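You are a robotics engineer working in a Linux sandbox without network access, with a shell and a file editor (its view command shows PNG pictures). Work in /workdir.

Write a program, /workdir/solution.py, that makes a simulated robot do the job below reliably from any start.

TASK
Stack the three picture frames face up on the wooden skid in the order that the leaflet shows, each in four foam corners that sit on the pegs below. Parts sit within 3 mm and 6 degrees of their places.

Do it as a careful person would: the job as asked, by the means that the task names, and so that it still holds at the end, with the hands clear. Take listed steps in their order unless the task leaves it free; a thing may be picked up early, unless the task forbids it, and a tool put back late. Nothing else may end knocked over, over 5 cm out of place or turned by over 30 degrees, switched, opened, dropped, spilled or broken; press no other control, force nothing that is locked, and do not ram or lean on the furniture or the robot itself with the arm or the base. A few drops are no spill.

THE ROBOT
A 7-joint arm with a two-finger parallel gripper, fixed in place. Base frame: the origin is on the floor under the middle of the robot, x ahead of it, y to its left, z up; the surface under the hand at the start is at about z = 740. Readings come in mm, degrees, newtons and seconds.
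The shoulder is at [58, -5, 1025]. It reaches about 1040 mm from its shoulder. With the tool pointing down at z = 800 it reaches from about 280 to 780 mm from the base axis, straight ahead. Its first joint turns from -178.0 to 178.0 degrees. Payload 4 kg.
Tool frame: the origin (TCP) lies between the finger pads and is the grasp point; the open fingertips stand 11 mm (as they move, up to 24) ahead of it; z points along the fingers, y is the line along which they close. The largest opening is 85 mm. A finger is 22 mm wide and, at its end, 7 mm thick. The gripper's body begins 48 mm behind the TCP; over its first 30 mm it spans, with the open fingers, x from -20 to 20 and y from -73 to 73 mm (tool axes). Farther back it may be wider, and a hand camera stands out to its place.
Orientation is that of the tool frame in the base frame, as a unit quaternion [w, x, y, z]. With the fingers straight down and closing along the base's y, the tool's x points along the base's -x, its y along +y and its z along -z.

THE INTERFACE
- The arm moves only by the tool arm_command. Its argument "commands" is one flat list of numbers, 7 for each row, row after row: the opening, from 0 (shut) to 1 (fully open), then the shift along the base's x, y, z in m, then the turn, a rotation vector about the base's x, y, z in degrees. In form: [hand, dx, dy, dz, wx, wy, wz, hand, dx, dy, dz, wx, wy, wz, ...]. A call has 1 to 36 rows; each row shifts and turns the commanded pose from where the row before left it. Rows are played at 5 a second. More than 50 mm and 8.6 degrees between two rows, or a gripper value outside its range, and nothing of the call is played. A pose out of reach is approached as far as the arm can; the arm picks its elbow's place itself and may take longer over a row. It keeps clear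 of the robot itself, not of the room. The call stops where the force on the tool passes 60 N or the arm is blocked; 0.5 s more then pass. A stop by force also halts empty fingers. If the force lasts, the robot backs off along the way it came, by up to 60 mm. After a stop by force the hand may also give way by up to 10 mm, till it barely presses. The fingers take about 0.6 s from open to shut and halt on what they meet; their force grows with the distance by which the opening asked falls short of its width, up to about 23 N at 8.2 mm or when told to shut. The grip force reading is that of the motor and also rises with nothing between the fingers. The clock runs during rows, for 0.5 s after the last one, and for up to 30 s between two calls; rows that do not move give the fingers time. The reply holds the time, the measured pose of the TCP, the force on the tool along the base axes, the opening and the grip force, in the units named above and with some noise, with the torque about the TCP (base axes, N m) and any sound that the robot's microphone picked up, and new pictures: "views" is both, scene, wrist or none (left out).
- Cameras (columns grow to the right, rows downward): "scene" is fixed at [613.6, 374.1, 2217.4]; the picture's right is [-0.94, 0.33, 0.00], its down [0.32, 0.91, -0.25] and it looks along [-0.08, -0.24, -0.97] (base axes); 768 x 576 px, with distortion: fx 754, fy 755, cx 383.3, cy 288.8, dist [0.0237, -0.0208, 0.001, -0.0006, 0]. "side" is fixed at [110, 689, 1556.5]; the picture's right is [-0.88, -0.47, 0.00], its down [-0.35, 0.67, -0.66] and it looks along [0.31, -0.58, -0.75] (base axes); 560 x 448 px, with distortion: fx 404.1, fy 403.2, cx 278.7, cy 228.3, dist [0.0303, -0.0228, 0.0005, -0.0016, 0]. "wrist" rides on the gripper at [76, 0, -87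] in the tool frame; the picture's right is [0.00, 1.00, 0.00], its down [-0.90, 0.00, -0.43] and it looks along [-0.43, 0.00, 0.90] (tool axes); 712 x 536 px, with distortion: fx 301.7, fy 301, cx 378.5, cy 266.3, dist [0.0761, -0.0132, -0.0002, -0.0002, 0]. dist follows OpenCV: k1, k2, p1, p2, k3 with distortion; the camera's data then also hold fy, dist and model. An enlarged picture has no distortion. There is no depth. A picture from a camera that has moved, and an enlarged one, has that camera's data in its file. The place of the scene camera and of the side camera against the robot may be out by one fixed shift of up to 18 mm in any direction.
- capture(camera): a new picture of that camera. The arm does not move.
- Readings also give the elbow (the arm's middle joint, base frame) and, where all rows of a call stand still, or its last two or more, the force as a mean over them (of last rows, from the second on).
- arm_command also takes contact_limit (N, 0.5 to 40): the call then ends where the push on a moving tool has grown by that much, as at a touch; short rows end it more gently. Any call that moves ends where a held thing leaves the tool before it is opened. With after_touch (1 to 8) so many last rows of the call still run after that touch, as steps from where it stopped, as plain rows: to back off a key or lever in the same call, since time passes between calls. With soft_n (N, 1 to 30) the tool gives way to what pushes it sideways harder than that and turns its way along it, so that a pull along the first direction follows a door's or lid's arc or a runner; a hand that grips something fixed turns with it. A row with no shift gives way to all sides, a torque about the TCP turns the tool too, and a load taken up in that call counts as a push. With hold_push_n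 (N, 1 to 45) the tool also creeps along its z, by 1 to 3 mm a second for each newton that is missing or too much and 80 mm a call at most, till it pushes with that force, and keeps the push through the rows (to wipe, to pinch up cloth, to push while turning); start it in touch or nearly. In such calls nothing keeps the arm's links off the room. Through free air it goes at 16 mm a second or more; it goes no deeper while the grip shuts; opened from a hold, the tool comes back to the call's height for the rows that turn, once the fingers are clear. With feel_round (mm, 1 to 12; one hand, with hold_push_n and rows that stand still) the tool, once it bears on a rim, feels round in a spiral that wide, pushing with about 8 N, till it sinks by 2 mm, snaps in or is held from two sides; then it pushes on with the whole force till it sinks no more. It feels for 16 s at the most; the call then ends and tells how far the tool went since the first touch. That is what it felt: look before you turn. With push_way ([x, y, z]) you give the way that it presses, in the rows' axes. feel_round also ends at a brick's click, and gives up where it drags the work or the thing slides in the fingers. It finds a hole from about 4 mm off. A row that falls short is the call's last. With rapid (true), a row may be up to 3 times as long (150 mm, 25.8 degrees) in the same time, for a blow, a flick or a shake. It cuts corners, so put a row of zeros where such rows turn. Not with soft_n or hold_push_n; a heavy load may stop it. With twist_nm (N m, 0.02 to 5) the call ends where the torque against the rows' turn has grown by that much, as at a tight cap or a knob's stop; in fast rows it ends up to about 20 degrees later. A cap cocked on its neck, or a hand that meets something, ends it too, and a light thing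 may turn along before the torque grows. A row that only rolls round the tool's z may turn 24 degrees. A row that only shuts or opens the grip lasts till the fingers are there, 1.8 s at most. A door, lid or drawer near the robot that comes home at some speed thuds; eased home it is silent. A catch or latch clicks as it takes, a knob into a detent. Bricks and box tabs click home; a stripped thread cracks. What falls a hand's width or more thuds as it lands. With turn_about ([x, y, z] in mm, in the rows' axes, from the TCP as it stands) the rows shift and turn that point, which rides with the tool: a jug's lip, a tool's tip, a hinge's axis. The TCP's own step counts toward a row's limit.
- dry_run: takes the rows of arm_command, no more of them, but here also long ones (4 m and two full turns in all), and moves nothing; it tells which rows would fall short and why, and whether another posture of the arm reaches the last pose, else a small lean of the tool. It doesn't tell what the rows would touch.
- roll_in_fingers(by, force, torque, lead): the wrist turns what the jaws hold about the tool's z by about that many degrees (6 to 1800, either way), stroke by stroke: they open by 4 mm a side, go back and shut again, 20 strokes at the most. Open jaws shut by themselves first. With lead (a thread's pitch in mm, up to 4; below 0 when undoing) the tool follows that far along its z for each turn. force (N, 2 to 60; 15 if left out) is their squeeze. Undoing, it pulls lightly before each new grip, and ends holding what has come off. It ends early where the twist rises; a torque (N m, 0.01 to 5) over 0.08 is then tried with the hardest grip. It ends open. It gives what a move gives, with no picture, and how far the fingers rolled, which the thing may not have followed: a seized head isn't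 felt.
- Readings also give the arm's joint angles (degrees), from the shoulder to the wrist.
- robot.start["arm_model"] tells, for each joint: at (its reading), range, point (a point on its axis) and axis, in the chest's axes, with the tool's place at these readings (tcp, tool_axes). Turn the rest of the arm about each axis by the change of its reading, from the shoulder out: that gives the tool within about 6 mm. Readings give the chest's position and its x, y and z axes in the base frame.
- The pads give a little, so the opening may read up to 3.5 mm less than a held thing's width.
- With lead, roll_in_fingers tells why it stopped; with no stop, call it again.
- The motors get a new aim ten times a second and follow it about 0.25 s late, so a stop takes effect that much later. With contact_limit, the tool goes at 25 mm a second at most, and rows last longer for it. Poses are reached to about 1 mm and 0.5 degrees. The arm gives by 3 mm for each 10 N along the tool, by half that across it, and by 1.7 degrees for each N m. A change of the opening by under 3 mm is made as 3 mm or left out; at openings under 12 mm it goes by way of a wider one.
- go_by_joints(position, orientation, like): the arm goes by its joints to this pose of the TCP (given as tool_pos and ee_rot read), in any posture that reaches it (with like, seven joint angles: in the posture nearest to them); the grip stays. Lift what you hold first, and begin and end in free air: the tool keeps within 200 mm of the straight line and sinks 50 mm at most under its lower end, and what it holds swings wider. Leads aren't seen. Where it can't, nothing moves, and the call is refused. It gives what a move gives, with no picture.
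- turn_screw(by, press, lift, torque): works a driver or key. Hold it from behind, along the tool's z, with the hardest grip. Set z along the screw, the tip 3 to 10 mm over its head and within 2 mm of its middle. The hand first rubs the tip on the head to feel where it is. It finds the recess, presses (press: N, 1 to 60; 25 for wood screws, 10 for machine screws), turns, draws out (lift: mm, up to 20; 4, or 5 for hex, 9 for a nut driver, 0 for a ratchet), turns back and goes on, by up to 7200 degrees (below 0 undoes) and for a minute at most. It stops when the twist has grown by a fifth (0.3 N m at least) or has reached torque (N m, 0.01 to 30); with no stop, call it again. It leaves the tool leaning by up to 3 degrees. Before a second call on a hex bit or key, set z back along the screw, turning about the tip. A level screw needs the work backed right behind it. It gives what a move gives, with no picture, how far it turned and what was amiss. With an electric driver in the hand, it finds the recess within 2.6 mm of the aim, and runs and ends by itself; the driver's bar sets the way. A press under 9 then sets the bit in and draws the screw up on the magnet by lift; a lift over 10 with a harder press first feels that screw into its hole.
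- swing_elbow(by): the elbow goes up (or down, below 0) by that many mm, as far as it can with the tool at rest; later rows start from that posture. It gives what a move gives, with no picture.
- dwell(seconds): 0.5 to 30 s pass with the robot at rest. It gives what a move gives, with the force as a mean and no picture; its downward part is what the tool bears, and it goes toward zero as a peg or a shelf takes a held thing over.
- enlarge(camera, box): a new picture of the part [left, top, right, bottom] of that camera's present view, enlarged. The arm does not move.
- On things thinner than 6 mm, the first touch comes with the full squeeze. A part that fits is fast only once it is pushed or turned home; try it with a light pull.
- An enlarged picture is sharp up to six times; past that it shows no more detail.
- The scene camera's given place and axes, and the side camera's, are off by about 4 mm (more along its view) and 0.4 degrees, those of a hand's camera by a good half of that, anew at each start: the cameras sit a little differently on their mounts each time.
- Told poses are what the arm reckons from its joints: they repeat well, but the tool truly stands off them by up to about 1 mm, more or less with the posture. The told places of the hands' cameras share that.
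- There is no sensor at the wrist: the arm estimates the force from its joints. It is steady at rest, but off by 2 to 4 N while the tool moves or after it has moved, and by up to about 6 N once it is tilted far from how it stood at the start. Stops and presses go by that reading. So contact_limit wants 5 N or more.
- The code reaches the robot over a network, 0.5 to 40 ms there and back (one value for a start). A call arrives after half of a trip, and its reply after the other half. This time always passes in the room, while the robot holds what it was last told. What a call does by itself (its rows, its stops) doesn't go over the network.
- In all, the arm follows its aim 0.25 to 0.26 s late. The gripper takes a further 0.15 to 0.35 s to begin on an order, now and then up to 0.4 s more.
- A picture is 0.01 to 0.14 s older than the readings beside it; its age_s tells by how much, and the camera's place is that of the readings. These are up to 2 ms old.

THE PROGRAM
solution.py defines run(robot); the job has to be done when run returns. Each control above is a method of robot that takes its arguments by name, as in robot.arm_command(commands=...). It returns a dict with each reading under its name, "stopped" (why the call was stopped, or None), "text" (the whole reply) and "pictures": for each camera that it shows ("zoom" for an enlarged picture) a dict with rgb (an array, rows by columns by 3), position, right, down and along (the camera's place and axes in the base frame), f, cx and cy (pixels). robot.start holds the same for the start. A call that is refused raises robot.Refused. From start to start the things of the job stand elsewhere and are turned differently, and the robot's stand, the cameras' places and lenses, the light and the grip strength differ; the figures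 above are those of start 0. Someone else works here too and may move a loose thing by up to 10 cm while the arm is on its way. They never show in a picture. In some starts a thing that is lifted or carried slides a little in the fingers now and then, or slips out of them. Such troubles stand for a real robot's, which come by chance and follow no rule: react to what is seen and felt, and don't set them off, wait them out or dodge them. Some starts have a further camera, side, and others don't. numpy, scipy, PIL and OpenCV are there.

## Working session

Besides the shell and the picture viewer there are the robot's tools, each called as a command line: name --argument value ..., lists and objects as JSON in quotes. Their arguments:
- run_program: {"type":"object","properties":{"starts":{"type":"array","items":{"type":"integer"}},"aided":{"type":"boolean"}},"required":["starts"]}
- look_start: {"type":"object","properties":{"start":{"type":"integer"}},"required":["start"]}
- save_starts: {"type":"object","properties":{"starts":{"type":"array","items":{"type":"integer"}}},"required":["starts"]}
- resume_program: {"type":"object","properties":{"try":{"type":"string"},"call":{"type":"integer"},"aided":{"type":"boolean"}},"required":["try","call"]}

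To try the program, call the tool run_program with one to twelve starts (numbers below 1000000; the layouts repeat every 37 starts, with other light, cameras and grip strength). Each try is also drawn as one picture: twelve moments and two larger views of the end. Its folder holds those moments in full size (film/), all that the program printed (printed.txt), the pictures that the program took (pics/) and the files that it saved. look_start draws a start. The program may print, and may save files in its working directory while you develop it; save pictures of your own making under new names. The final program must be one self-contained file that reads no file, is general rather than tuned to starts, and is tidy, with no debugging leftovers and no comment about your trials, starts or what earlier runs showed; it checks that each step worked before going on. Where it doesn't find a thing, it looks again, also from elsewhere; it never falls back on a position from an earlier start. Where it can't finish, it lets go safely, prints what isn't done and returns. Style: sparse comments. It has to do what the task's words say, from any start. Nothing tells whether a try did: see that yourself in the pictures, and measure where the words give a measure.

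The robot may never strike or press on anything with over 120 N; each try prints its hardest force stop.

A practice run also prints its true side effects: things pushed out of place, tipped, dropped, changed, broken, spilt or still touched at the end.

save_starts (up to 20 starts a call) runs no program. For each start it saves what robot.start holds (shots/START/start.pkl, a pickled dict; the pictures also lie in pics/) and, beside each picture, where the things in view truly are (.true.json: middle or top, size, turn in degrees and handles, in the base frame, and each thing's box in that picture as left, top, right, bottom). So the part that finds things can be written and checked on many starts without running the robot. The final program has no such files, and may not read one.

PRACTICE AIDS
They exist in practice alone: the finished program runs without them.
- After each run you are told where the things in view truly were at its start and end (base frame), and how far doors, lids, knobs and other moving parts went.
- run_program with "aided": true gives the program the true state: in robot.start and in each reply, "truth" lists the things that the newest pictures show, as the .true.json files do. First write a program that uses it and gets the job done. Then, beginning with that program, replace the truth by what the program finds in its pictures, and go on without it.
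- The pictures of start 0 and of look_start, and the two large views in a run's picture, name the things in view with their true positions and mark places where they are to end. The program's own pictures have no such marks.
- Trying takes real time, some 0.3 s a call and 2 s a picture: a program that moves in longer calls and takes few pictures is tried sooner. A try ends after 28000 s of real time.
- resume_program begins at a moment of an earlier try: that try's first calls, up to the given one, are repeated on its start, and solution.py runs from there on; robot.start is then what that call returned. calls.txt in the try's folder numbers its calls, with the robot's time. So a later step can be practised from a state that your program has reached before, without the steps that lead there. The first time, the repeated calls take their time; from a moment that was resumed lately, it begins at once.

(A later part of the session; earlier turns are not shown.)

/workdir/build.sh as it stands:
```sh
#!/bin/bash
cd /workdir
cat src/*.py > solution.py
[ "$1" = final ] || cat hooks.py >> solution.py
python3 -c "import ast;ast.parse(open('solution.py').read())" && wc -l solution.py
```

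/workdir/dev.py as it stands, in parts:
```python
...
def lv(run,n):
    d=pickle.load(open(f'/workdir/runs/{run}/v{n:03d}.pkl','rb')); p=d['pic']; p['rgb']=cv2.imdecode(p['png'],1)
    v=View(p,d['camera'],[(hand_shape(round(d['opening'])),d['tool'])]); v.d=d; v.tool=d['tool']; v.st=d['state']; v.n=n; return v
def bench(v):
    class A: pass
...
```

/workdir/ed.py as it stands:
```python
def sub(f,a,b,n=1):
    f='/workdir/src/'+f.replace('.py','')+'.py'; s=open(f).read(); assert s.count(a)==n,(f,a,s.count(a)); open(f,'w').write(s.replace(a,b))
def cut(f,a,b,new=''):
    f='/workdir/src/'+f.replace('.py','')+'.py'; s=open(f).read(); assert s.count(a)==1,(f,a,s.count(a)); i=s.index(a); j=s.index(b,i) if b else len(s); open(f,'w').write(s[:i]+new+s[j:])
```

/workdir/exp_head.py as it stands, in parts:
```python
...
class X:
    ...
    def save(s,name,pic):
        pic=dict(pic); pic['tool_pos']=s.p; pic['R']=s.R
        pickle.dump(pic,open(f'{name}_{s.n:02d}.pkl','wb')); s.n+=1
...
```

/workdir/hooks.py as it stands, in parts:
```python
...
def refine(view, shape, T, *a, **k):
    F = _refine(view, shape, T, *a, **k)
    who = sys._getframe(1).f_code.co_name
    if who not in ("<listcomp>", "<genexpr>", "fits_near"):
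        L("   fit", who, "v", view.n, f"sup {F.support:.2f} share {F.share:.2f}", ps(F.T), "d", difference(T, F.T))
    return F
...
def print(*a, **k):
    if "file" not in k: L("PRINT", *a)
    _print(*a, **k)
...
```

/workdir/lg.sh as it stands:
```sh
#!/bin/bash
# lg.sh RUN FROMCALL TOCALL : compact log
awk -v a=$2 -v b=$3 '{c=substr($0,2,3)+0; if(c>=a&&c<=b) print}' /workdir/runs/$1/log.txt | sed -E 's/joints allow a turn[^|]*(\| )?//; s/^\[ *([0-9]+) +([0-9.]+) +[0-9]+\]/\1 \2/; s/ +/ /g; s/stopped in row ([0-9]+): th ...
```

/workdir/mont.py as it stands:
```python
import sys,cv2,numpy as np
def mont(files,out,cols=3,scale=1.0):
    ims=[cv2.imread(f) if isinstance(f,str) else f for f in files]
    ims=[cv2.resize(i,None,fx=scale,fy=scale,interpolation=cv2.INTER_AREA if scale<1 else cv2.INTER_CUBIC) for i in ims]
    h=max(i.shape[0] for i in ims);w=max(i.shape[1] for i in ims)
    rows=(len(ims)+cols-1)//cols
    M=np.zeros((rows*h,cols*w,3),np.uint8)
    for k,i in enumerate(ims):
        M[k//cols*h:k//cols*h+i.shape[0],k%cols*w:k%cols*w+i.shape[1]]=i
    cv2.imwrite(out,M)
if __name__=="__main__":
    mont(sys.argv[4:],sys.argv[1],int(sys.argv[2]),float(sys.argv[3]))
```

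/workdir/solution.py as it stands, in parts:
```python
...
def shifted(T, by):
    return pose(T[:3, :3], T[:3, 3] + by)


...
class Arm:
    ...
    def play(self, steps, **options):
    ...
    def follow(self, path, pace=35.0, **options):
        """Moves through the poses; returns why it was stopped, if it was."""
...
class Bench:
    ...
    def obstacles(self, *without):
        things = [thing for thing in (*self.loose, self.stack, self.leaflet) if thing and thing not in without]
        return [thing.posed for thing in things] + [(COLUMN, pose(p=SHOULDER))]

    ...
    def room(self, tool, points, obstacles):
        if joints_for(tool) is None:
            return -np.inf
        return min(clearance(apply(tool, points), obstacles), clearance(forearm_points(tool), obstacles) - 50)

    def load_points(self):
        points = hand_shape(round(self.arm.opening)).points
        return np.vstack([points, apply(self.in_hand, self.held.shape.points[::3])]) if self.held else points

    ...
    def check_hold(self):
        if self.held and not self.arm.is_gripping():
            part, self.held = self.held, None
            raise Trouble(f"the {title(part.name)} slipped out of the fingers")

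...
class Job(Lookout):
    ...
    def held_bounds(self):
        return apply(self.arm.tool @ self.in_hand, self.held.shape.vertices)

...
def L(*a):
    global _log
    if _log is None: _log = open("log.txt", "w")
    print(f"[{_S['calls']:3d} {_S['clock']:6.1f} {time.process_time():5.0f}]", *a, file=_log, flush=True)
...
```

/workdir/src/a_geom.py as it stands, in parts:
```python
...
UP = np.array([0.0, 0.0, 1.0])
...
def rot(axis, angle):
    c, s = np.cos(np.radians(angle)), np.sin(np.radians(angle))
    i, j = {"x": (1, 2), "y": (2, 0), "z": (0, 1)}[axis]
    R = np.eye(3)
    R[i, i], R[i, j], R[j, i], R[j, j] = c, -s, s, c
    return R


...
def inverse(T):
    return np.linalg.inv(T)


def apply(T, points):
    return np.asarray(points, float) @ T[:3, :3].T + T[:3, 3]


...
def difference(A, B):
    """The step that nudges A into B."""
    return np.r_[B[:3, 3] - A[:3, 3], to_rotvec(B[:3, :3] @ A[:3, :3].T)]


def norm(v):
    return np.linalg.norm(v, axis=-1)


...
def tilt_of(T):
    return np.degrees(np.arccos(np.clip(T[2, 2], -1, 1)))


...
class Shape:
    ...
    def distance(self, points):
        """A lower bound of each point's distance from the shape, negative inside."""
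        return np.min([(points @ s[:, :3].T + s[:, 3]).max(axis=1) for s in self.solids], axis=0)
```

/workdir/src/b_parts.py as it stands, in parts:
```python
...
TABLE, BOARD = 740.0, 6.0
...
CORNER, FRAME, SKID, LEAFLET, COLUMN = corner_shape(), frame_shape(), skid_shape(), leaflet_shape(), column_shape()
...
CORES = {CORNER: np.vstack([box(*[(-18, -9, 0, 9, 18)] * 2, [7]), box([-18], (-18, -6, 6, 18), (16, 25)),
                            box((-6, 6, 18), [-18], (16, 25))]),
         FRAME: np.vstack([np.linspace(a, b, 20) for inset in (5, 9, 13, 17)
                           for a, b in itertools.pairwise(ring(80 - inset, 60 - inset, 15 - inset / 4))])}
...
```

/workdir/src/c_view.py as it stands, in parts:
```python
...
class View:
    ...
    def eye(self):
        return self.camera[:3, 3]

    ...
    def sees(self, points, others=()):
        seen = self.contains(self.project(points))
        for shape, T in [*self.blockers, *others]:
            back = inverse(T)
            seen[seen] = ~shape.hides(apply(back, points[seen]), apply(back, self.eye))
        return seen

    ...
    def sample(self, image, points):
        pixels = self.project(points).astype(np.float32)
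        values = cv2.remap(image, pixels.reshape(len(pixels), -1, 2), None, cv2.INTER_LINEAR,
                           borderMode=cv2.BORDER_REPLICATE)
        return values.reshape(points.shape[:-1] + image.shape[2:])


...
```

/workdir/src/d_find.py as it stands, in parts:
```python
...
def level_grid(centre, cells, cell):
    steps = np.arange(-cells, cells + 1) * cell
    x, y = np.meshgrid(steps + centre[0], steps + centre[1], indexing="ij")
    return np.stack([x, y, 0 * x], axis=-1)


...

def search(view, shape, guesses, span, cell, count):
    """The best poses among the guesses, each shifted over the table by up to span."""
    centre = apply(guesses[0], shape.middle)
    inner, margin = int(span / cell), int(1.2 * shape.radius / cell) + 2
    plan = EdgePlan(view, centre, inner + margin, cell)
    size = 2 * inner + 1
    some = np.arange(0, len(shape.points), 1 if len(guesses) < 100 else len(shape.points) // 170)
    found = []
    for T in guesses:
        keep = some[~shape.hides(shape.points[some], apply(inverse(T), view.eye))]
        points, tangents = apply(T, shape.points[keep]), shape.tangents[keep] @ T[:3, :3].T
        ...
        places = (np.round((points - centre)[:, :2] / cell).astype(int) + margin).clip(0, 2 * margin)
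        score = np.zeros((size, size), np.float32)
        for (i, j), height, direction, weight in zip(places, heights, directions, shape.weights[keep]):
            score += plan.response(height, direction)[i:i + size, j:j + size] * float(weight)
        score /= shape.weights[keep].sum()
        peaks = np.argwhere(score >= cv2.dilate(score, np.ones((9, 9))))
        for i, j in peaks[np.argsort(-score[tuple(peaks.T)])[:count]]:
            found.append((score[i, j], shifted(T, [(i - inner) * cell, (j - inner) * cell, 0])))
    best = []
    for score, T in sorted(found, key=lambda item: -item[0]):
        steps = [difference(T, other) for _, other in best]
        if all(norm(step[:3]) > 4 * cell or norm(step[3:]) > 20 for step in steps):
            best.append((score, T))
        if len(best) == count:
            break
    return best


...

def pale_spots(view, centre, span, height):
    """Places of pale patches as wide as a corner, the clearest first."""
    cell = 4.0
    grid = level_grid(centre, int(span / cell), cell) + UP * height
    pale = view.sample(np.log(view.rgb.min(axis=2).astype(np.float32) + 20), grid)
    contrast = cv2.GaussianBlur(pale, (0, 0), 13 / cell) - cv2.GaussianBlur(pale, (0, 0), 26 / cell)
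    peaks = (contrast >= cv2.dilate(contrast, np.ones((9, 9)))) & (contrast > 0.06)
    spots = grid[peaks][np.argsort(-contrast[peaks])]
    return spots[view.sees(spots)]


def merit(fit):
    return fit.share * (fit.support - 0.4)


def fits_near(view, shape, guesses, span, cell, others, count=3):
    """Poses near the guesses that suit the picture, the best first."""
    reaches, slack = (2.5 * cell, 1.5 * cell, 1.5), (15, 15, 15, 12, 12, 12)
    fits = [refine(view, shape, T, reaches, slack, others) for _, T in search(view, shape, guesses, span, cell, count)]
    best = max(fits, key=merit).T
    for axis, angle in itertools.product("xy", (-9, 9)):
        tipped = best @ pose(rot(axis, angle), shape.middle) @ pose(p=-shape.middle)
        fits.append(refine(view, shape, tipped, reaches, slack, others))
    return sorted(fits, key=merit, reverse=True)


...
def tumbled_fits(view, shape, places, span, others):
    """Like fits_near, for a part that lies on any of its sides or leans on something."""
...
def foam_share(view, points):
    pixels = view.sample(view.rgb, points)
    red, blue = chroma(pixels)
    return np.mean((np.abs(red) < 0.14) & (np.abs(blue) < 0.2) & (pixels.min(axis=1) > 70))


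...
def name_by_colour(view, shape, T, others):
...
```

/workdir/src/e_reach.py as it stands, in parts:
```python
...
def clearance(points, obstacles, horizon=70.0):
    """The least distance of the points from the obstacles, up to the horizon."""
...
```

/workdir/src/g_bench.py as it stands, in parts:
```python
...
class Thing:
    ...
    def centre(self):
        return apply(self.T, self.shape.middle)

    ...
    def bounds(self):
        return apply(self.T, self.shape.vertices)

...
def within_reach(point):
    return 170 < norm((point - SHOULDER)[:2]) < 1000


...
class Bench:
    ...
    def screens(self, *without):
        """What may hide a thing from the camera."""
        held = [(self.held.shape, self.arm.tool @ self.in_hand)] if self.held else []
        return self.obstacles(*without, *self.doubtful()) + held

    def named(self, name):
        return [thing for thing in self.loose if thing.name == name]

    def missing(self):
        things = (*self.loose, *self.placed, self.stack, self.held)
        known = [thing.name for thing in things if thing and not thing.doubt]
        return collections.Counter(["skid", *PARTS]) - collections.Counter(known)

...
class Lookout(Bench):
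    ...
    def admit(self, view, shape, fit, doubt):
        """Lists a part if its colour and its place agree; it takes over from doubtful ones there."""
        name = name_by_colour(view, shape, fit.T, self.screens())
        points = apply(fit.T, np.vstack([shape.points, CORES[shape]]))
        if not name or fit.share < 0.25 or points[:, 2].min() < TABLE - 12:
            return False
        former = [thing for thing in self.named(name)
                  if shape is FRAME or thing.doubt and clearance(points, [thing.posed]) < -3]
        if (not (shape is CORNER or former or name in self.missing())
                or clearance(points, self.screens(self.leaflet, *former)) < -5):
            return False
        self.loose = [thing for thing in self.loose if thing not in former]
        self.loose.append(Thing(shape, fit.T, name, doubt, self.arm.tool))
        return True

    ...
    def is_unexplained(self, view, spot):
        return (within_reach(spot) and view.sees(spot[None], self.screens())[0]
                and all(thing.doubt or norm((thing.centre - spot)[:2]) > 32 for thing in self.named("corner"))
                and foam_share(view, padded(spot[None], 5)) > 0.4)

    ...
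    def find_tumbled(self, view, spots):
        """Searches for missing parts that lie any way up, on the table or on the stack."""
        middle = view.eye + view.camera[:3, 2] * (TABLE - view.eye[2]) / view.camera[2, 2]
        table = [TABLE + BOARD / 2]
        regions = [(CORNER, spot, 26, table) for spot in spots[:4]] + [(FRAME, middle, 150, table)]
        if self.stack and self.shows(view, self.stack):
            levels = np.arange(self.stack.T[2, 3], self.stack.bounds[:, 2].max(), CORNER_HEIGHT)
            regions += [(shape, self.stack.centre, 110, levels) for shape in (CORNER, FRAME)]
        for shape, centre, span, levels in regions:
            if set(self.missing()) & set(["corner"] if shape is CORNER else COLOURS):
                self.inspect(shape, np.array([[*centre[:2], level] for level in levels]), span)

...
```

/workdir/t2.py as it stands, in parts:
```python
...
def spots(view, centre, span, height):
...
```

```bash
cd /workdir; ./lg.sh 011_start12 70 90 | grep -E "best|scan" | cut -c1-130; ./lg.sh 011_start18 76 96 | grep -E "best|scan" | cut -c1-130
```

```text
74 94.5 > scan
76 94.5 best tumbled_fits v 38 C sup 0.48 share 0.65 [244.7 152.4 770.8] yaw -130.9 tilt 90.1
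77 94.5 best tumbled_fits v 39 C sup 0.51 share 0.63 [177. 252.9 791.5] yaw -170.3 tilt 108.0
78 94.5 best tumbled_fits v 40 C sup 0.61 share 0.43 [185.4 2.5 773. ] yaw -82.2 tilt 120.8
79 94.5 best tumbled_fits v 41 C sup 0.58 share 0.67 [530.4 471. 788.3] yaw -78.2 tilt 63.9
80 94.5 best tumbled_fits v 42 C sup 0.67 share 0.46 [511.9 290.3 802. ] yaw -135.5 tilt 179.1
81 132.6 > scan
83 132.6 best tumbled_fits v 44 C sup 0.57 share 0.62 [422.6 574.4 764.5] yaw 123.4 tilt 51.4
84 132.6 best tumbled_fits v 45 C sup 0.59 share 0.67 [518.5 482. 770.8] yaw 123.1 tilt 51.4
85 132.6 best tumbled_fits v 46 C sup 0.49 share 0.64 [165.6 229.9 775.3] yaw 0.6 tilt 98.1
86 132.6 best tumbled_fits v 47 C sup 0.65 share 0.43 [315.9 124.4 772.9] yaw 124.0 tilt 69.6
87 132.6 best tumbled_fits v 48 C sup 0.72 share 0.60 [512.2 289. 768. ] yaw 135.0 tilt 0.5
88 167.6 > scan
90 167.6 best locate v 50 C sup 0.71 share 0.55 [405.9 344. 765.7] yaw -175.9 tilt 0.1
90 167.6 best tumbled_fits v 50 C sup 0.71 share 0.55 [406. 344. 765.7] yaw -175.9 tilt 0.1
79 116.2 > scan
81 116.2 best tumbled_fits v 39 C sup 0.12 share 0.05 [345.4 -95.3 775.3] yaw -73.4 tilt 63.3
82 116.2 best tumbled_fits v 40 C sup 0.55 share 0.18 [841.5 257.5 784.9] yaw 33.8 tilt 168.2
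83 116.2 best tumbled_fits v 41 C sup 0.00 share 0.01 [323.9 -46. 770.6] yaw 88.0 tilt 83.5
84 116.2 best tumbled_fits v 42 C sup 0.42 share 0.62 [183. -59.1 782.2] yaw 163.4 tilt 116.4
85 140.4 > scan
87 140.4 best tumbled_fits v 44 C sup 0.72 share 0.49 [392.7 711. 774.9] yaw -70.9 tilt 53.6
88 140.4 best tumbled_fits v 45 C sup 0.53 share 0.69 [496. 614.2 782. ] yaw 176.7 tilt 53.6
89 140.4 best tumbled_fits v 46 C sup 0.50 share 0.63 [444.4 293.3 788.6] yaw 61.9 tilt 113.0
90 140.4 best tumbled_fits v 47 C sup 0.45 share 0.61 [265.3 321.4 782.6] yaw -26.1 tilt 111.6
91 140.4 best tumbled_fits v 48 C sup 0.75 share 0.63 [433.1 475.7 769.5] yaw -158.7 tilt 1.2
92 177.1 > scan
94 177.1 best locate v 50 C sup 0.45 share 0.59 [428.8 726.4 782.9] yaw 41.6 tilt 54.1
94 177.1 best tumbled_fits v 50 C sup 0.65 share 0.67 [404.3 705.5 785.1] yaw 131.0 tilt 65.0
95 177.1 best locate v 51 C sup 0.77 share 0.59 [433.7 476.4 766.4] yaw -158.8 tilt 0.3
95 177.1 best tumbled_fits v 51 C sup 0.77 share 0.59 [433.7 476.4 766.4] yaw -158.8 tilt 0.3
```

```bash
cd /workdir; cat > t16.py <<'E'
from dev import *
ims=[]
for run,n in [('011_start12',37),('011_start12',40),('011_start12',41),('011_start12',42),('011_start12',43),('011_start12',47),('011_start18',38),('011_start18',44),('011_start18',43)]:
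    v=lv(run,n); im=v.rgb[:,:,::-1].copy(); cv2.putText(im,f'{run} {n}',(5,20),0,.7,(255,0,255),2); ims.append(im)
mont(ims,'v/a.png',3,.7)
E
python3 t16.py
```

```text
(no output)
```

View /workdir/v/a.png

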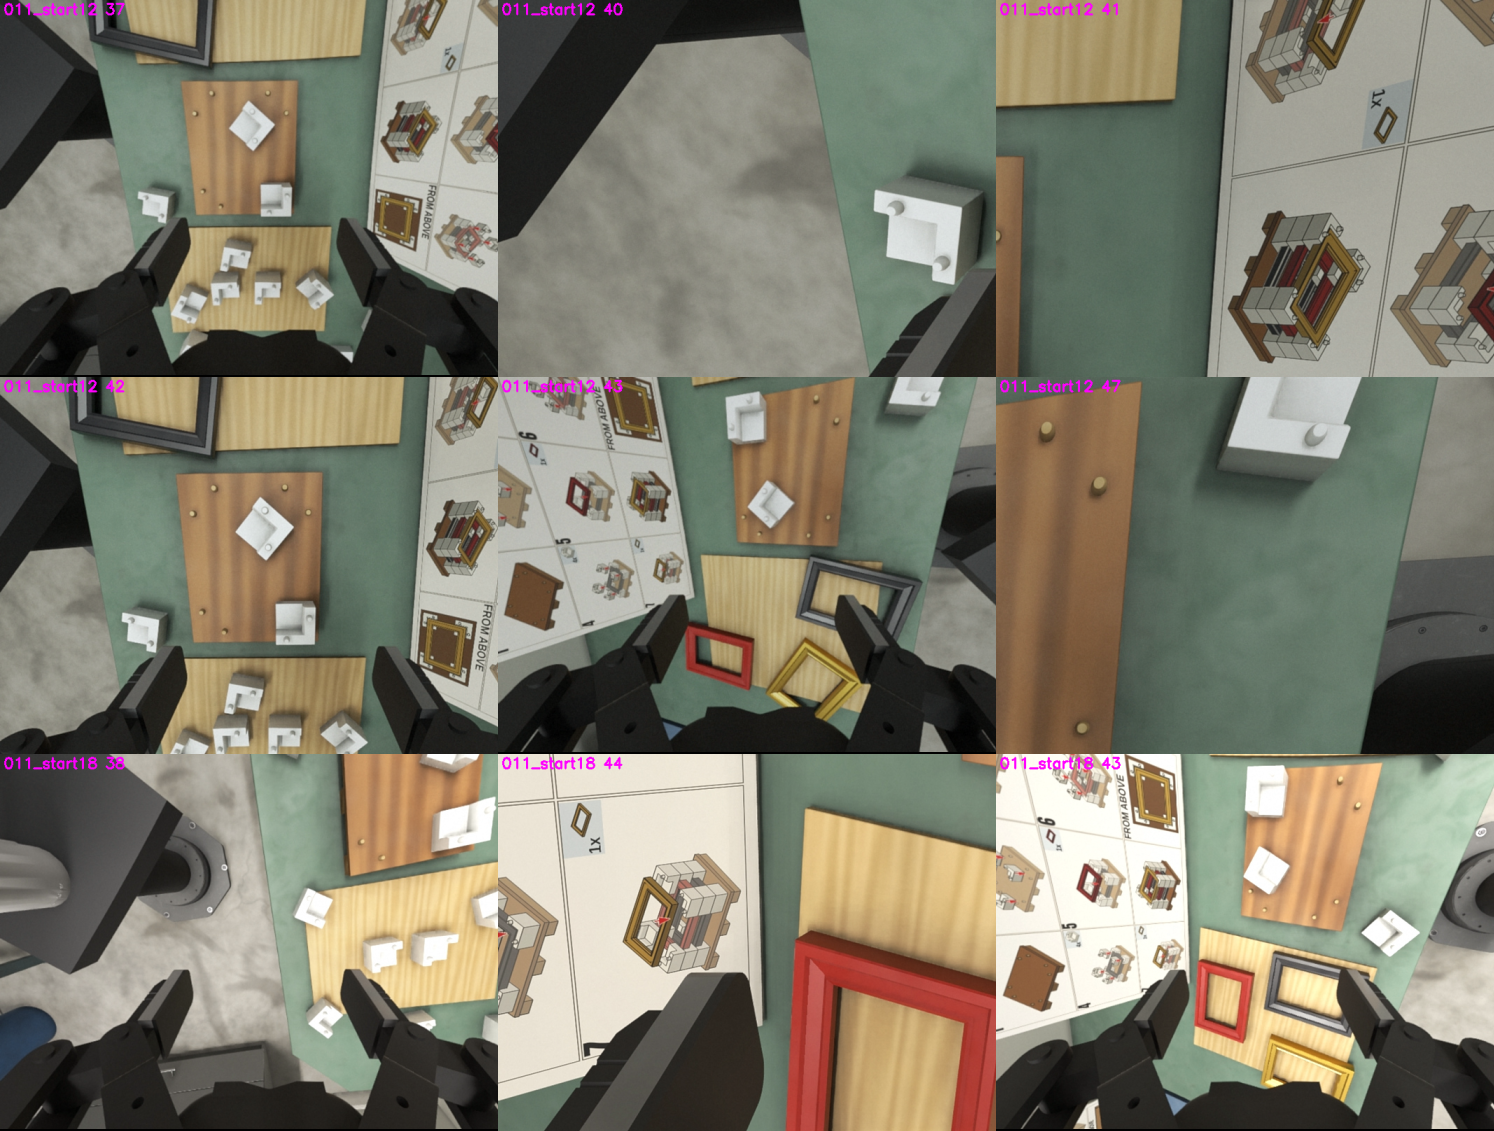

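```bash
cd /workdir; cat > t17.py <<'E'
from dev import *
import os
from multiprocessing import Pool
def one(run):
    out=[]
    fs=sorted(glob.glob(f'runs/{run}/v*.pkl'))
    for f in fs[::2]:
        n=int(f[-7:-4]); v=lv(run,n)
        if not v.dist.any() or v.st['leaflet'] is None or len(v.st['loose'])+len(v.st['placed'])+bool(v.st['held'])!=15: continue
        b=bench(v); span=min(v.eye[2]-TABLE,420)*1.3; cell=4.0
        grid=level_grid(v.eye,int(span/cell),cell)+UP*(TABLE+23)
        pale=v.sample(np.log(v.rgb.min(axis=2).astype(np.float32)+20),grid)
        c=cv2.GaussianBlur(pale,(0,0),13/cell)-cv2.GaussianBlur(pale,(0,0),26/cell)
        pk=(c>=cv2.dilate(c,np.ones((9,9))))&(c>.06)
        for s,cc in zip(grid[pk],c[pk]):
            if not v.sees(s[None])[0] or not within_reach(s): continue
            true=any(norm((t.centre-s)[:2])<32 for t in b.named('corner'))
            if not true and not b.is_unexplained(v,s): continue
            ringp=np.array([s+rot('z',a)@[52,0,-20] for a in range(0,360,12)]); ringp=ringp[v.sees(ringp)]
            fr=foam_share(v,ringp) if len(ringp) else -1
            out.append((true,cc,fr,v.eye[2],b.leaflet.shape.distance(apply(inverse(b.leaflet.T),s[None]))[0]))
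    return out
if __name__=='__main__':
    runs=[os.path.basename(r) for r in glob.glob('runs/01[01]_*')]
    with Pool(8) as p: A=np.array(sum(p.map(one,runs),[]),float)
    np.save('v/spots.npy',A)
    for hi in (0,1):
      for t in (1,0):
        B=A[(A[:,0]==t)&((A[:,3]>1050)==hi)]; print('high',hi,'true',t,len(B),'contrast',np.percentile(B[:,1],[1,5,25,50,75,95,99]),'ring',np.percentile(B[:,2],[1,5,25,50,75,95,99]))
E
nproc; time python3 t17.py
```

```text
2
high 0 true 1 218 contrast [0.09 0.12 0.17 0.22 0.26 0.34 0.39] ring [0.   0.   0.17 0.33 0.54 1.   1.  ]
high 0 true 0 621 contrast [0.06 0.07 0.13 0.19 0.25 0.35 0.41] ring [0.04 0.17 0.42 0.63 0.8  1.   1.  ]
high 1 true 1 53 contrast [0.13 0.15 0.18 0.24 0.27 0.32 0.35] ring [0.02 0.03 0.17 0.33 0.54 0.98 1.  ]
high 1 true 0 128 contrast [0.06 0.08 0.12 0.15 0.19 0.33 0.39] ring [0.09 0.3  0.53 0.73 0.87 1.   1.  ]
real	0m6.654s
user	0m10.521s
sys	0m2.035s
```

```bash
cd /workdir; python3 - <<'E'
s=open('t17.py').read()
s=s.replace("fr=foam_share(v,ringp) if len(ringp) else -1","""img=np.log(v.rgb.min(axis=2).astype(np.float32)+20)
            cen=np.percentile(v.sample(img,level_grid(s,3,4.0).reshape(-1,3)+UP*s[2]),70)
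            ringp=np.array([s+rot('z',a)@[45,0,0] for a in range(0,360,10)]); ringp=ringp[v.sees(ringp)]
            fr=cen-np.percentile(v.sample(img,ringp),Q) if len(ringp) else -1""").replace("def one","Q=int(sys.argv[1])\ndef one").replace("Pool(8)","Pool(2)")
open('t17.py','w').write(s)
E
for q in 65 80; do python3 t17.py $q | sed 's/contrast.*ring//'; done
```

```text
high 0 true 1 218  [0.13 0.32 0.44 0.51 0.58 0.68 0.76]
high 0 true 0 621  [-0.15 -0.05  0.    0.05  0.13  0.52  1.  ]
high 1 true 1 53  [0.27 0.31 0.39 0.48 0.56 0.67 0.7 ]
high 1 true 0 128  [-0.08 -0.04  0.01  0.05  0.13  0.35  0.5 ]
high 0 true 1 218  [-0.02  0.05  0.35  0.45  0.52  0.63  0.68]
high 0 true 0 621  [-0.37 -0.11 -0.02  0.01  0.06  0.29  0.57]
high 1 true 1 53  [-0.01  0.01  0.33  0.42  0.53  0.62  0.64]
high 1 true 0 128  [-0.12 -0.07 -0.02  0.    0.06  0.23  0.35]
```

```bash
cd /workdir; cat > p2.py <<'E'
from ed import *
cut('d_find','def pale_spots(','def merit(','''def pale_spots(view, centre, span, height):
    """Places of pale patches as wide as a corner, those that stand out most first."""
    cell = 4.0
    grid = level_grid(centre, int(span / cell), cell) + UP * height
    pale = np.log(view.rgb.min(axis=2).astype(np.float32) + 20)
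    plan = view.sample(pale, grid)
    contrast = cv2.GaussianBlur(plan, (0, 0), 13 / cell) - cv2.GaussianBlur(plan, (0, 0), 26 / cell)
    spots = grid[(contrast >= cv2.dilate(contrast, np.ones((9, 9)))) & (contrast > 0.06)]
    inner = level_grid((0, 0), 3, cell).reshape(-1, 3)
    outer = np.array([rot("z", angle) @ (45, 0, 0) for angle in range(0, 360, 10)])

    def relief(spot):
        rim = spot + outer[view.sees(spot + outer)]
        if len(rim) < len(outer) / 3:
            return 0
        return np.percentile(view.sample(pale, spot + inner), 70) - np.percentile(view.sample(pale, rim), 60)

    return sorted((spot for spot in spots[view.sees(spots)] if relief(spot) > 0.14), key=relief, reverse=True)


''')
sub('d_find','''def search(view, shape, guesses, span, cell, count):
    """The best poses among the guesses, each shifted over the table by up to span."""
''','''def collides(shape, T, others):
    """Whether a good share of a part would lie inside one of the others."""
    return any(norm(apply(T, shape.middle) - apply(place, other.middle)) < shape.radius + other.radius
               and np.mean(other.distance(apply(inverse(place) @ T, CORES[shape])) < 0) > 0.2
               for other, place in others)


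def search(view, shape, guesses, span, cell, count, others=()):
    """The best poses among the guesses, each shifted over the table by up to span, with their scores."""
''')
sub('d_find','''    best = []
    for score, T in sorted(found, key=lambda item: -item[0]):
        steps = [difference(T, other) for _, other in best]
        if all(norm(step[:3]) > 4 * cell or norm(step[3:]) > 20 for step in steps):
            best.append((score, T))
        if len(best) == count:
            break
    return best
''','''    found.sort(key=lambda item: -item[0])
    best = []
    for score, T in found:
        steps = (difference(T, other) for _, other in best)
        if all(norm(step[:3]) > 4 * cell or norm(step[3:]) > 20 for step in steps) and not collides(shape, T, others):
            best.append((score, T))
        if len(best) == count:
            break
    return best or found[:1]
''')
sub('d_find','''    fits = [refine(view, shape, T, reaches, slack, others) for _, T in search(view, shape, guesses, span, cell, count)]
''','''    fits = [refine(view, shape, T, reaches, slack, others)
            for _, T in search(view, shape, guesses, span, cell, count, others)]
''')
sub('g_bench','''        points = apply(fit.T, np.vstack([shape.points, CORES[shape]]))
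        if not name or fit.share < 0.25 or points[:, 2].min() < TABLE - 12:
            return False
        former = [thing for thing in self.named(name)
                  if shape is FRAME or thing.doubt and clearance(points, [thing.posed]) < -3]
        if (not (shape is CORNER or former or name in self.missing())
                or clearance(points, self.screens(self.leaflet, *former)) < -5):
            return False
''','''        if not name or fit.share < 0.25 or apply(fit.T, shape.vertices)[:, 2].min() < TABLE - 12:
            return False
        former = [thing for thing in self.named(name)
                  if shape is FRAME or thing.doubt and collides(shape, fit.T, [thing.posed])]
        if not (shape is CORNER or former or name in self.missing()) or collides(shape, fit.T, self.screens(*former)):
            return False
''')
sub('g_bench','for spot in spots[:4]]','for spot in spots[:3]]')
E
python3 p2.py && ./build.sh; cat > t18.py <<'E'
from dev import *
for run,n,lvl in [('011_start12',42,1),('011_start12',48,1),('011_start18',48,1)]:
    v=lv(run,n); b=bench(v); b.loose=[t for t in b.loose if tilt_of(t.T)<20]; t0=time.time()
    places=np.array([[*b.stack.centre[:2],z] for z in np.arange(b.stack.T[2,3],b.stack.bounds[:,2].max(),31)])
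    fs=tumbled_fits(v,CORNER,places,110,b.screens())
    print(run,n,time.time()-t0)
    for f in fs[:6]: print('  ',round(f.support,2),round(f.share,2),f.T[:3,3],round(tilt_of(f.T)),collides(CORNER,f.T,b.screens()),name_by_colour(v,CORNER,f.T,b.screens()))
for run,n in [('011_start12',37),('011_start12',43),('011_start18',38),('011_start18',43)]:
    v=lv(run,n); b=bench(v); print([s[:2] for s in pale_spots(v,v.eye,1.3*min(v.eye[2]-TABLE,420),TABLE+23) if b.is_unexplained(v,s)])
E
python3 t18.py
```

```text
1771 solution.py
011_start12 42 12.53300166130066
   0.81 0.43 [406.93 344.03 770.08] 0 False corner
   0.81 0.43 [406.97 344.08 770.21] 0 False corner
   0.81 0.43 [406.98 344.08 770.23] 0 False corner
   0.81 0.43 [406.97 344.   770.07] 0 False corner
   0.81 0.43 [407.   344.05 770.21] 0 False corner
   0.67 0.44 [407.44 344.49 789.73] 177 False corner
011_start12 48 12.231506109237671
   0.63 0.58 [406.47 343.57 769.75] 2 False corner
   0.62 0.58 [407.65 343.71 769.41] 4 False corner
   0.62 0.58 [407.7  343.77 769.44] 4 False corner
   0.62 0.58 [407.62 343.75 769.38] 4 False corner
   0.61 0.58 [407.58 343.77 769.52] 4 False corner
   0.57 0.48 [402.96 340.53 808.66] 173 False corner
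011_start18 48 12.527300357818604
   0.75 0.63 [433.13 475.69 769.52] 1 False corner
   0.75 0.63 [433.11 475.68 769.54] 1 False corner
   0.75 0.63 [433.11 475.69 769.59] 1 False corner
   0.75 0.63 [433.13 475.69 769.51] 1 False corner
   0.75 0.63 [433.15 475.68 769.56] 1 False corner
   0.65 0.46 [428.89 472.25 809.3 ] 160 False corner
[array([153.84, 264.34])]
[array([428.48, 601.37]), array([136.48, 249.37])]
[]
[array([399.74, 734.83]), array([491.74, 658.83]), array([319.74, 502.83])]
```

```bash
cd /workdir; cat > inj_drop.py <<'E'

# ---- injected drops over the stack (aided runs only)
_I = {"rng": None, "done": set()}
def inject(job, name, count, *args):
    if _I["rng"] is None:
        start = int(re.search(r"start(\d+)", os.getcwd()).group(1)); _I["rng"] = np.random.default_rng(start)
        r = _I["rng"]; _I["at"] = set(int(x) for x in r.choice(range(1, 15), 4, replace=False)); L("INJECT plan", _I["at"])
    r = _I["rng"]; k = len(job.placed)
    if name == "press_home" and k in _I["at"] and k not in _I["done"]:
        _I["done"].add(k); arm = job.arm
        top = job.stack.bounds[:, 2].max() + 15 + r.uniform(0, 20)
        arm.follow([shifted(arm.tool, UP * max(0, top - job.held_bounds()[:, 2].min()))])
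        c = job.held_bounds().mean(axis=0); s = 0.6 if job.held.shape is FRAME else 1
        aim = apply(job.stack.T, [r.uniform(-105, 105) * s, r.uniform(-85, 85) * s, 0]); d = (aim - c) * [1, 1, 0]
        v = rot("z", r.uniform(0, 360))[:, 0]
        a, b = shifted(arm.tool, d - 25 * v), shifted(arm.tool, d + 35 * v)
        if min(job.room(T, job.load_points(), job.obstacles()) for T in (a, b)) < 8: L("INJECT skipped"); return
        arm.follow([a]); arm.asked = job.grasp.opening
        arm.follow([b], pace=16); arm.play([np.zeros(6)] * 4)
        L("INJECT dropped", job.held.name, "level", k, "aim", apply(inverse(job.stack.T), aim))
        job.check_hold()
E
./build.sh; cat inj_drop.py >> solution.py
```

```text
1771 solution.py
```

run_program --starts '[37,38,39,41,43,44]' --aided true

```text
start 37: the program ran to its end; ended at 2082 s after 947 calls; force stops 0; side effects: none; picture: runs/012_start37/film.png
truly, at the start (base frame, mm): wooden skid middle [469.0, 17.0, 757.0], turned -92.0 degrees; foam stacking corner middle [330.0, 92.0, 759.0], turned 53.0 degrees; foam stacking corner middle [492.0, -493.0, 759.0], turned 101.0 degrees; foam stacking corner middle [616.0, 37.0, 759.0], turned -174.0 degrees; foam stacking corner middle [358.0, -261.0, 765.0], turned -9.0 degrees; black picture frame middle [382.0, 247.0, 754.0], turned 3.0 degrees; foam stacking corner middle [324.0, -59.0, 759.0], turned 119.0 degrees; foam stacking corner middle [429.0, -244.0, 765.0], turned -90.0 degrees; foam stacking corner middle [509.0, -246.0, 765.0], turned -93.0 degrees; foam stacking corner middle [476.0, -165.0, 765.0], turned 11.0 degrees; red picture frame middle [567.0, 391.0, 754.0], turned -161.0 degrees; foam stacking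 corner middle [367.0, -157.0, 765.0], turned -41.0 degrees; foam stacking corner middle [596.0, -292.0, 765.0], turned -13.0 degrees; foam stacking corner middle [317.0, -380.0, 763.0], turned -101.0 degrees; foam stacking corner middle [685.0, -423.0, 759.0], turned -31.0 degrees; gold picture frame middle [380.0, 435.0, 754.0], turned 86.0 degrees
truly, at the end (base frame, mm): wooden skid middle [469.0, 17.0, 757.0], turned -92.0 degrees; foam stacking corner middle [524.0, 87.0, 786.0], turned 178.0 degrees; foam stacking corner middle [519.0, -57.0, 848.0], turned 88.0 degrees; foam stacking corner middle [519.0, -57.0, 786.0], turned 88.0 degrees; foam stacking corner middle [414.0, -53.0, 817.0], turned -2.0 degrees; black picture frame middle [470.0, 17.0, 789.0], turned 87.0 degrees; foam stacking corner middle [421.0, 91.0, 786.0], turned -92.0 degrees; foam stacking corner middle [525.0, 87.0, 817.0], turned 178.0 degrees; foam stacking corner middle [422.0, 91.0, 817.0], turned -92.0 degrees; foam stacking corner middle [414.0, -53.0, 786.0], turned -3.0 degrees; red picture frame middle [470.0, 17.0, 820.0], turned -93.0 degrees; foam stacking corner middle [519.0, -58.0, 817.0], turned 88.0 degrees; foam stacking corner middle [422.0, 92.0, 848.0], turned -92.0 degrees; foam stacking corner middle [668.0, 15.0, 759.0], turned -1.0 degrees; foam stacking corner middle [525.0, 87.0, 848.0], turned 178.0 degrees; gold picture frame middle [380.0, 435.0, 754.0], turned 86.0 degrees
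Setback: the corner slipped out of the fingers.
Setback: the red frame slipped out of the fingers.
Setback: the corner slipped out of the fingers.
Setback: the corner is not where it was.
Setback: the corner cannot be taken as it lies.
Setback: the corner slipped out of the fingers.
Setback: no corner can be taken.
Setback: no corner can be taken.
Setback: no corner can be taken.
Setback: no corner can be taken.
Setback: no corner can be taken.
Setback: no corner can be taken.
Setback: no corner can be taken.
Setback: no corner can be taken.
Not done: there were too many setbacks. Not in place: 1 x gold frame, 1 x corner
calls 947 clock 2081.8 cpu 779 real 3013

start 38: the program ran to its end; ended at 1242 s after 657 calls; force stops 0; side effects: none; picture: runs/012_start38/film.png
truly, at the start (base frame, mm): wooden skid middle [421.0, 366.0, 757.0], turned -47.0 degrees; foam stacking corner middle [740.0, 98.0, 759.0], turned -141.0 degrees; foam stacking corner middle [569.0, 76.0, 765.0], turned 60.0 degrees; foam stacking corner middle [650.0, 26.0, 762.0], turned -57.0 degrees; foam stacking corner middle [680.0, 153.0, 765.0], turned 139.0 degrees; black picture frame middle [198.0, 457.0, 754.0], turned 42.0 degrees; foam stacking corner middle [268.0, 306.0, 759.0], turned 119.0 degrees; foam stacking corner middle [578.0, 161.0, 765.0], turned -43.0 degrees; foam stacking corner middle [635.0, 218.0, 765.0], turned -46.0 degrees; foam stacking corner middle [647.0, 334.0, 765.0], turned 26.0 degrees; red picture frame middle [275.0, 630.0, 754.0], turned -48.0 degrees; foam stacking corner middle [459.0, 84.0, 763.0], turned 109.0 degrees; foam stacking corner middle [342.0, 240.0, 759.0], turned -78.0 degrees; foam stacking corner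 middle [507.0, 515.0, 759.0], turned -142.0 degrees; foam stacking corner middle [799.0, 184.0, 763.0], turned -95.0 degrees; gold picture frame middle [78.0, 579.0, 754.0], turned 32.0 degrees
truly, at the end (base frame, mm): wooden skid middle [421.0, 366.0, 757.0], turned -47.0 degrees; foam stacking corner middle [335.0, 382.0, 848.0], turned -46.0 degrees; foam stacking corner middle [432.0, 277.0, 817.0], turned 44.0 degrees; foam stacking corner middle [410.0, 453.0, 848.0], turned -137.0 degrees; foam stacking corner middle [509.0, 349.0, 848.0], turned 134.0 degrees; black picture frame middle [421.0, 365.0, 789.0], turned -47.0 degrees; foam stacking corner middle [409.0, 454.0, 786.0], turned -138.0 degrees; foam stacking corner middle [509.0, 349.0, 817.0], turned 134.0 degrees; foam stacking corner middle [410.0, 454.0, 817.0], turned -137.0 degrees; foam stacking corner middle [432.0, 277.0, 786.0], turned 43.0 degrees; red picture frame middle [421.0, 365.0, 820.0], turned -47.0 degrees; foam stacking corner middle [334.0, 382.0, 817.0], turned -46.0 degrees; foam stacking corner middle [508.0, 349.0, 786.0], turned 134.0 degrees; foam stacking corner middle [333.0, 382.0, 786.0], turned -46.0 degrees; foam stacking corner middle [432.0, 277.0, 848.0], turned 44.0 degrees; gold picture frame middle [421.0, 366.0, 851.0], turned 134.0 degrees
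Setback: the corner is not where it was.
Setback: the corner slipped out of the fingers.
Setback: the corner slipped out of the fingers.
Setback: the black frame slipped out of the fingers.
Setback: the corner slipped out of the fingers.
Setback: the corner slipped out of the fingers.
Setback: the corner slipped out of the fingers.
Done: the three frames are stacked.
calls 657 clock 1240.4 cpu 255 real 1808

start 39: the program ran to its end; ended at 2162 s after 1385 calls; force stops 0; side effects: none; picture: runs/012_start39/film.png
truly, at the start (base frame, mm): wooden skid middle [450.0, -37.0, 757.0], turned -87.0 degrees; foam stacking corner middle [391.0, -215.0, 765.0], turned -49.0 degrees; foam stacking corner middle [309.0, -87.0, 759.0], turned -141.0 degrees; foam stacking corner middle [593.0, 7.0, 759.0], turned -87.0 degrees; foam stacking corner middle [697.0, -487.0, 759.0], turned -38.0 degrees; black picture frame middle [377.0, 185.0, 754.0], turned -5.0 degrees; foam stacking corner middle [292.0, -293.0, 764.0], turned -121.0 degrees; foam stacking corner middle [423.0, -295.0, 765.0], turned -88.0 degrees; foam stacking corner middle [513.0, -297.0, 765.0], turned -64.0 degrees; foam stacking corner middle [523.0, -201.0, 765.0], turned 55.0 degrees; red picture frame middle [555.0, 246.0, 754.0], turned -95.0 degrees; foam stacking corner middle [326.0, -406.0, 765.0], turned -142.0 degrees; foam stacking corner middle [732.0, -341.0, 759.0], turned -177.0 degrees; foam stacking corner middle [595.0, -216.0, 765.0], turned -1.0 degrees; foam stacking corner middle [429.0, -466.0, 759.0], turned -15.0 degrees; gold picture frame middle [376.0, 407.0, 754.0], turned 66.0 degrees
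truly, at the end (base frame, mm): wooden skid middle [446.0, -40.0, 757.0], turned -89.0 degrees; foam stacking corner middle [574.0, -187.0, 765.0], turned 40.0 degrees; foam stacking corner middle [596.0, -90.0, 759.0], turned 99.0 degrees; foam stacking corner middle [600.0, 84.0, 764.0], turned -141.0 degrees; foam stacking corner middle [697.0, -487.0, 759.0], turned -38.0 degrees; black picture frame middle [574.0, -412.0, 753.0], turned -20.0 degrees; foam stacking corner middle [293.0, -293.0, 764.0], turned -121.0 degrees; foam stacking corner middle [525.0, -262.0, 765.0], turned -180.0 degrees; foam stacking corner middle [442.0, -51.0, 782.0], turned -74.0 degrees; foam stacking corner middle [426.0, -216.0, 765.0], turned 80.0 degrees; red picture frame middle [555.0, 246.0, 754.0], turned -95.0 degrees; foam stacking corner middle [326.0, -406.0, 765.0], turned -142.0 degrees; foam stacking corner middle [732.0, -341.0, 759.0], turned -177.0 degrees; foam stacking corner middle [450.0, -362.0, 765.0], turned 60.0 degrees; foam stacking corner middle [429.0, -466.0, 759.0], turned -15.0 degrees; gold picture frame middle [376.0, 407.0, 754.0], turned 66.0 degrees
Setback: the black frame slipped out of the fingers.
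Setback: the corner slipped out of the fingers.
Setback: the corner slipped out of the fingers.
Setback: the corner does not sit in its place.
Not done: there were too many setbacks. Not in place: 1 x black frame, 1 x red frame, 1 x gold frame, 12 x corner
calls 1385 clock 2162.1 cpu 302 real 2795

start 41: the program ran to its end; ended at 8074 s after 3293 calls; force stops 0; side effects: none; picture: runs/012_start41/film.png
truly, at the start (base frame, mm): wooden skid middle [535.0, 37.0, 757.0], turned 2.0 degrees; foam stacking corner middle [367.0, -162.0, 765.0], turned -168.0 degrees; foam stacking corner middle [477.0, -89.0, 765.0], turned -87.0 degrees; foam stacking corner middle [347.0, 12.0, 759.0], turned 116.0 degrees; foam stacking corner middle [565.0, 192.0, 763.0], turned -17.0 degrees; black picture frame middle [403.0, 265.0, 754.0], turned -163.0 degrees; foam stacking corner middle [630.0, -334.0, 763.0], turned -103.0 degrees; foam stacking corner middle [473.0, -195.0, 765.0], turned -88.0 degrees; foam stacking corner middle [543.0, -188.0, 765.0], turned 101.0 degrees; foam stacking corner middle [805.0, -246.0, 759.0], turned 29.0 degrees; red picture frame middle [626.0, 419.0, 754.0], turned -19.0 degrees; foam stacking corner middle [474.0, -308.0, 765.0], turned -69.0 degrees; foam stacking corner middle [504.0, -450.0, 759.0], turned 167.0 degrees; foam stacking corner middle [553.0, -275.0, 765.0], turned 93.0 degrees; foam stacking corner middle [645.0, -236.0, 765.0], turned 48.0 degrees; gold picture frame middle [362.0, 464.0, 753.0], turned -92.0 degrees
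truly, at the end (base frame, mm): wooden skid middle [535.0, 37.0, 757.0], turned 2.0 degrees; foam stacking corner middle [606.0, 91.0, 817.0], turned -178.0 degrees; foam stacking corner middle [465.0, -17.0, 786.0], turned 1.0 degrees; foam stacking corner middle [606.0, 91.0, 786.0], turned -178.0 degrees; foam stacking corner middle [609.0, -13.0, 786.0], turned 92.0 degrees; black picture frame middle [536.0, 38.0, 789.0], turned -178.0 degrees; foam stacking corner middle [609.0, -14.0, 848.0], turned 92.0 degrees; foam stacking corner middle [462.0, 87.0, 817.0], turned -88.0 degrees; foam stacking corner middle [462.0, 87.0, 786.0], turned -88.0 degrees; foam stacking corner middle [511.0, 41.0, 801.0], turned -131.0 degrees; red picture frame middle [536.0, 38.0, 820.0], turned 2.0 degrees; foam stacking corner middle [465.0, -17.0, 848.0], turned 2.0 degrees; foam stacking corner middle [606.0, 92.0, 848.0], turned -178.0 degrees; foam stacking corner middle [465.0, -18.0, 817.0], turned 1.0 degrees; foam stacking corner middle [609.0, -13.0, 817.0], turned 92.0 degrees; gold picture frame middle [362.0, 464.0, 753.0], turned -92.0 degrees
Setback: the corner slipped out of the fingers.
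Setback: the corner slipped out of the fingers.
Setback: the corner slipped out of the fingers.
Setback: the corner is not where it was.
Setback: the corner is not where it was.
Setback: the corner is not where it was.
Setback: the corner is not where it was.
Setback: the corner is not where it was.
Setback: the corner is not where it was.
Setback: the corner is not where it was.
Setback: the arm was stopped on its way.
Setback: the corner is not where it was.
Setback: the corner is not where it was.
Setback: the corner is not where it was.
Not done: there were too many setbacks. Not in place: 1 x gold frame, 1 x corner
calls 3045 clock 8073.9 cpu 4579 real 10514

start 43: the program ran to its end; ended at 2424 s after 1462 calls; force stops 0; side effects: none; picture: runs/012_start43/film.png
truly, at the start (base frame, mm): wooden skid middle [387.0, 338.0, 757.0], turned -45.0 degrees; foam stacking corner middle [516.0, -31.0, 764.0], turned -99.0 degrees; foam stacking corner middle [620.0, 279.0, 765.0], turned -50.0 degrees; foam stacking corner middle [504.0, 428.0, 759.0], turned 137.0 degrees; foam stacking corner middle [582.0, 367.0, 762.0], turned -148.0 degrees; black picture frame middle [143.0, 475.0, 754.0], turned 120.0 degrees; foam stacking corner middle [276.0, 223.0, 759.0], turned 71.0 degrees; foam stacking corner middle [543.0, 126.0, 765.0], turned -43.0 degrees; foam stacking corner middle [585.0, 187.0, 765.0], turned 120.0 degrees; foam stacking corner middle [744.0, -10.0, 759.0], turned -146.0 degrees; red picture frame middle [223.0, 666.0, 754.0], turned -70.0 degrees; foam stacking corner middle [800.0, 104.0, 759.0], turned -76.0 degrees; foam stacking corner middle [577.0, 55.0, 765.0], turned 106.0 degrees; foam stacking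 corner middle [684.0, 61.0, 762.0], turned -76.0 degrees; foam stacking corner middle [690.0, 242.0, 765.0], turned -79.0 degrees; gold picture frame middle [-5.0, 571.0, 752.0], turned -133.0 degrees
truly, at the end (base frame, mm): wooden skid middle [386.0, 331.0, 757.0], turned -48.0 degrees; foam stacking corner middle [516.0, -31.0, 764.0], turned -99.0 degrees; foam stacking corner middle [588.0, 38.0, 765.0], turned 40.0 degrees; foam stacking corner middle [662.0, 164.0, 765.0], turned 141.0 degrees; foam stacking corner middle [613.0, 312.0, 765.0], turned 140.0 degrees; black picture frame middle [462.0, 113.0, 754.0], turned 140.0 degrees; foam stacking corner middle [337.0, 539.0, 765.0], turned -140.0 degrees; foam stacking corner middle [112.0, 463.0, 765.0], turned -120.0 degrees; foam stacking corner middle [563.0, 213.0, 765.0], turned 140.0 degrees; foam stacking corner middle [744.0, -10.0, 759.0], turned -146.0 degrees; red picture frame middle [223.0, 666.0, 754.0], turned -70.0 degrees; foam stacking corner middle [800.0, 104.0, 759.0], turned -76.0 degrees; foam stacking corner middle [374.0, 350.0, 782.0], turned 117.0 degrees; foam stacking corner middle [684.0, 61.0, 762.0], turned -76.0 degrees; foam stacking corner middle [473.0, 312.0, 786.0], turned 132.0 degrees; gold picture frame middle [-5.0, 571.0, 752.0], turned -133.0 degrees
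Setback: the corner slipped out of the fingers.
Setback: the corner slipped out of the fingers.
Setback: the corner slipped out of the fingers.
Not done: there were too many setbacks. Not in place: 1 x black frame, 1 x red frame, 1 x gold frame, 11 x corner
calls 1462 clock 2423.5 cpu 464 real 3348

start 44: the program ran to its end; ended at 1128 s after 608 calls; force stops 0; side effects: none; picture: runs/012_start44/film.png
truly, at the start (base frame, mm): wooden skid middle [348.0, 442.0, 757.0], turned -54.0 degrees; foam stacking corner middle [297.0, 273.0, 759.0], turned 112.0 degrees; foam stacking corner middle [619.0, 32.0, 759.0], turned -112.0 degrees; foam stacking corner middle [482.0, 315.0, 765.0], turned 73.0 degrees; foam stacking corner middle [534.0, 378.0, 765.0], turned -15.0 degrees; black picture frame middle [151.0, 540.0, 754.0], turned 45.0 degrees; foam stacking corner middle [406.0, 126.0, 759.0], turned 137.0 degrees; foam stacking corner middle [508.0, 232.0, 765.0], turned -43.0 degrees; foam stacking corner middle [564.0, 288.0, 765.0], turned -46.0 degrees; foam stacking corner middle [840.0, 330.0, 759.0], turned 80.0 degrees; red picture frame middle [218.0, 716.0, 754.0], turned -45.0 degrees; foam stacking corner middle [537.0, 108.0, 765.0], turned 133.0 degrees; foam stacking corner middle [603.0, 148.0, 764.0], turned 84.0 degrees; foam stacking corner middle [786.0, 198.0, 759.0], turned -23.0 degrees; foam stacking corner middle [683.0, 315.0, 765.0], turned 94.0 degrees; gold picture frame middle [4.0, 659.0, 754.0], turned 89.0 degrees
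truly, at the end (base frame, mm): wooden skid middle [348.0, 442.0, 757.0], turned -54.0 degrees; foam stacking corner middle [432.0, 414.0, 786.0], turned 126.0 degrees; foam stacking corner middle [347.0, 532.0, 848.0], turned -145.0 degrees; foam stacking corner middle [348.0, 532.0, 786.0], turned -144.0 degrees; foam stacking corner middle [263.0, 470.0, 786.0], turned -54.0 degrees; black picture frame middle [348.0, 442.0, 789.0], turned 125.0 degrees; foam stacking corner middle [347.0, 532.0, 817.0], turned -145.0 degrees; foam stacking corner middle [348.0, 354.0, 786.0], turned 36.0 degrees; foam stacking corner middle [432.0, 414.0, 817.0], turned 126.0 degrees; foam stacking corner middle [348.0, 354.0, 848.0], turned 36.0 degrees; red picture frame middle [348.0, 443.0, 820.0], turned 126.0 degrees; foam stacking corner middle [349.0, 354.0, 817.0], turned 36.0 degrees; foam stacking corner middle [432.0, 414.0, 848.0], turned 126.0 degrees; foam stacking corner middle [263.0, 470.0, 848.0], turned -53.0 degrees; foam stacking corner middle [263.0, 470.0, 817.0], turned -53.0 degrees; gold picture frame middle [348.0, 442.0, 851.0], turned 126.0 degrees
Setback: the corner slipped out of the fingers.
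Setback: the black frame slipped out of the fingers.
Setback: the corner slipped out of the fingers.
Setback: the corner is not where it was.
Setback: the corner slipped out of the fingers.
Setback: the corner slipped out of the fingers.
Done: the three frames are stacked.
calls 608 clock 1127.5 cpu 219 real 1589
```

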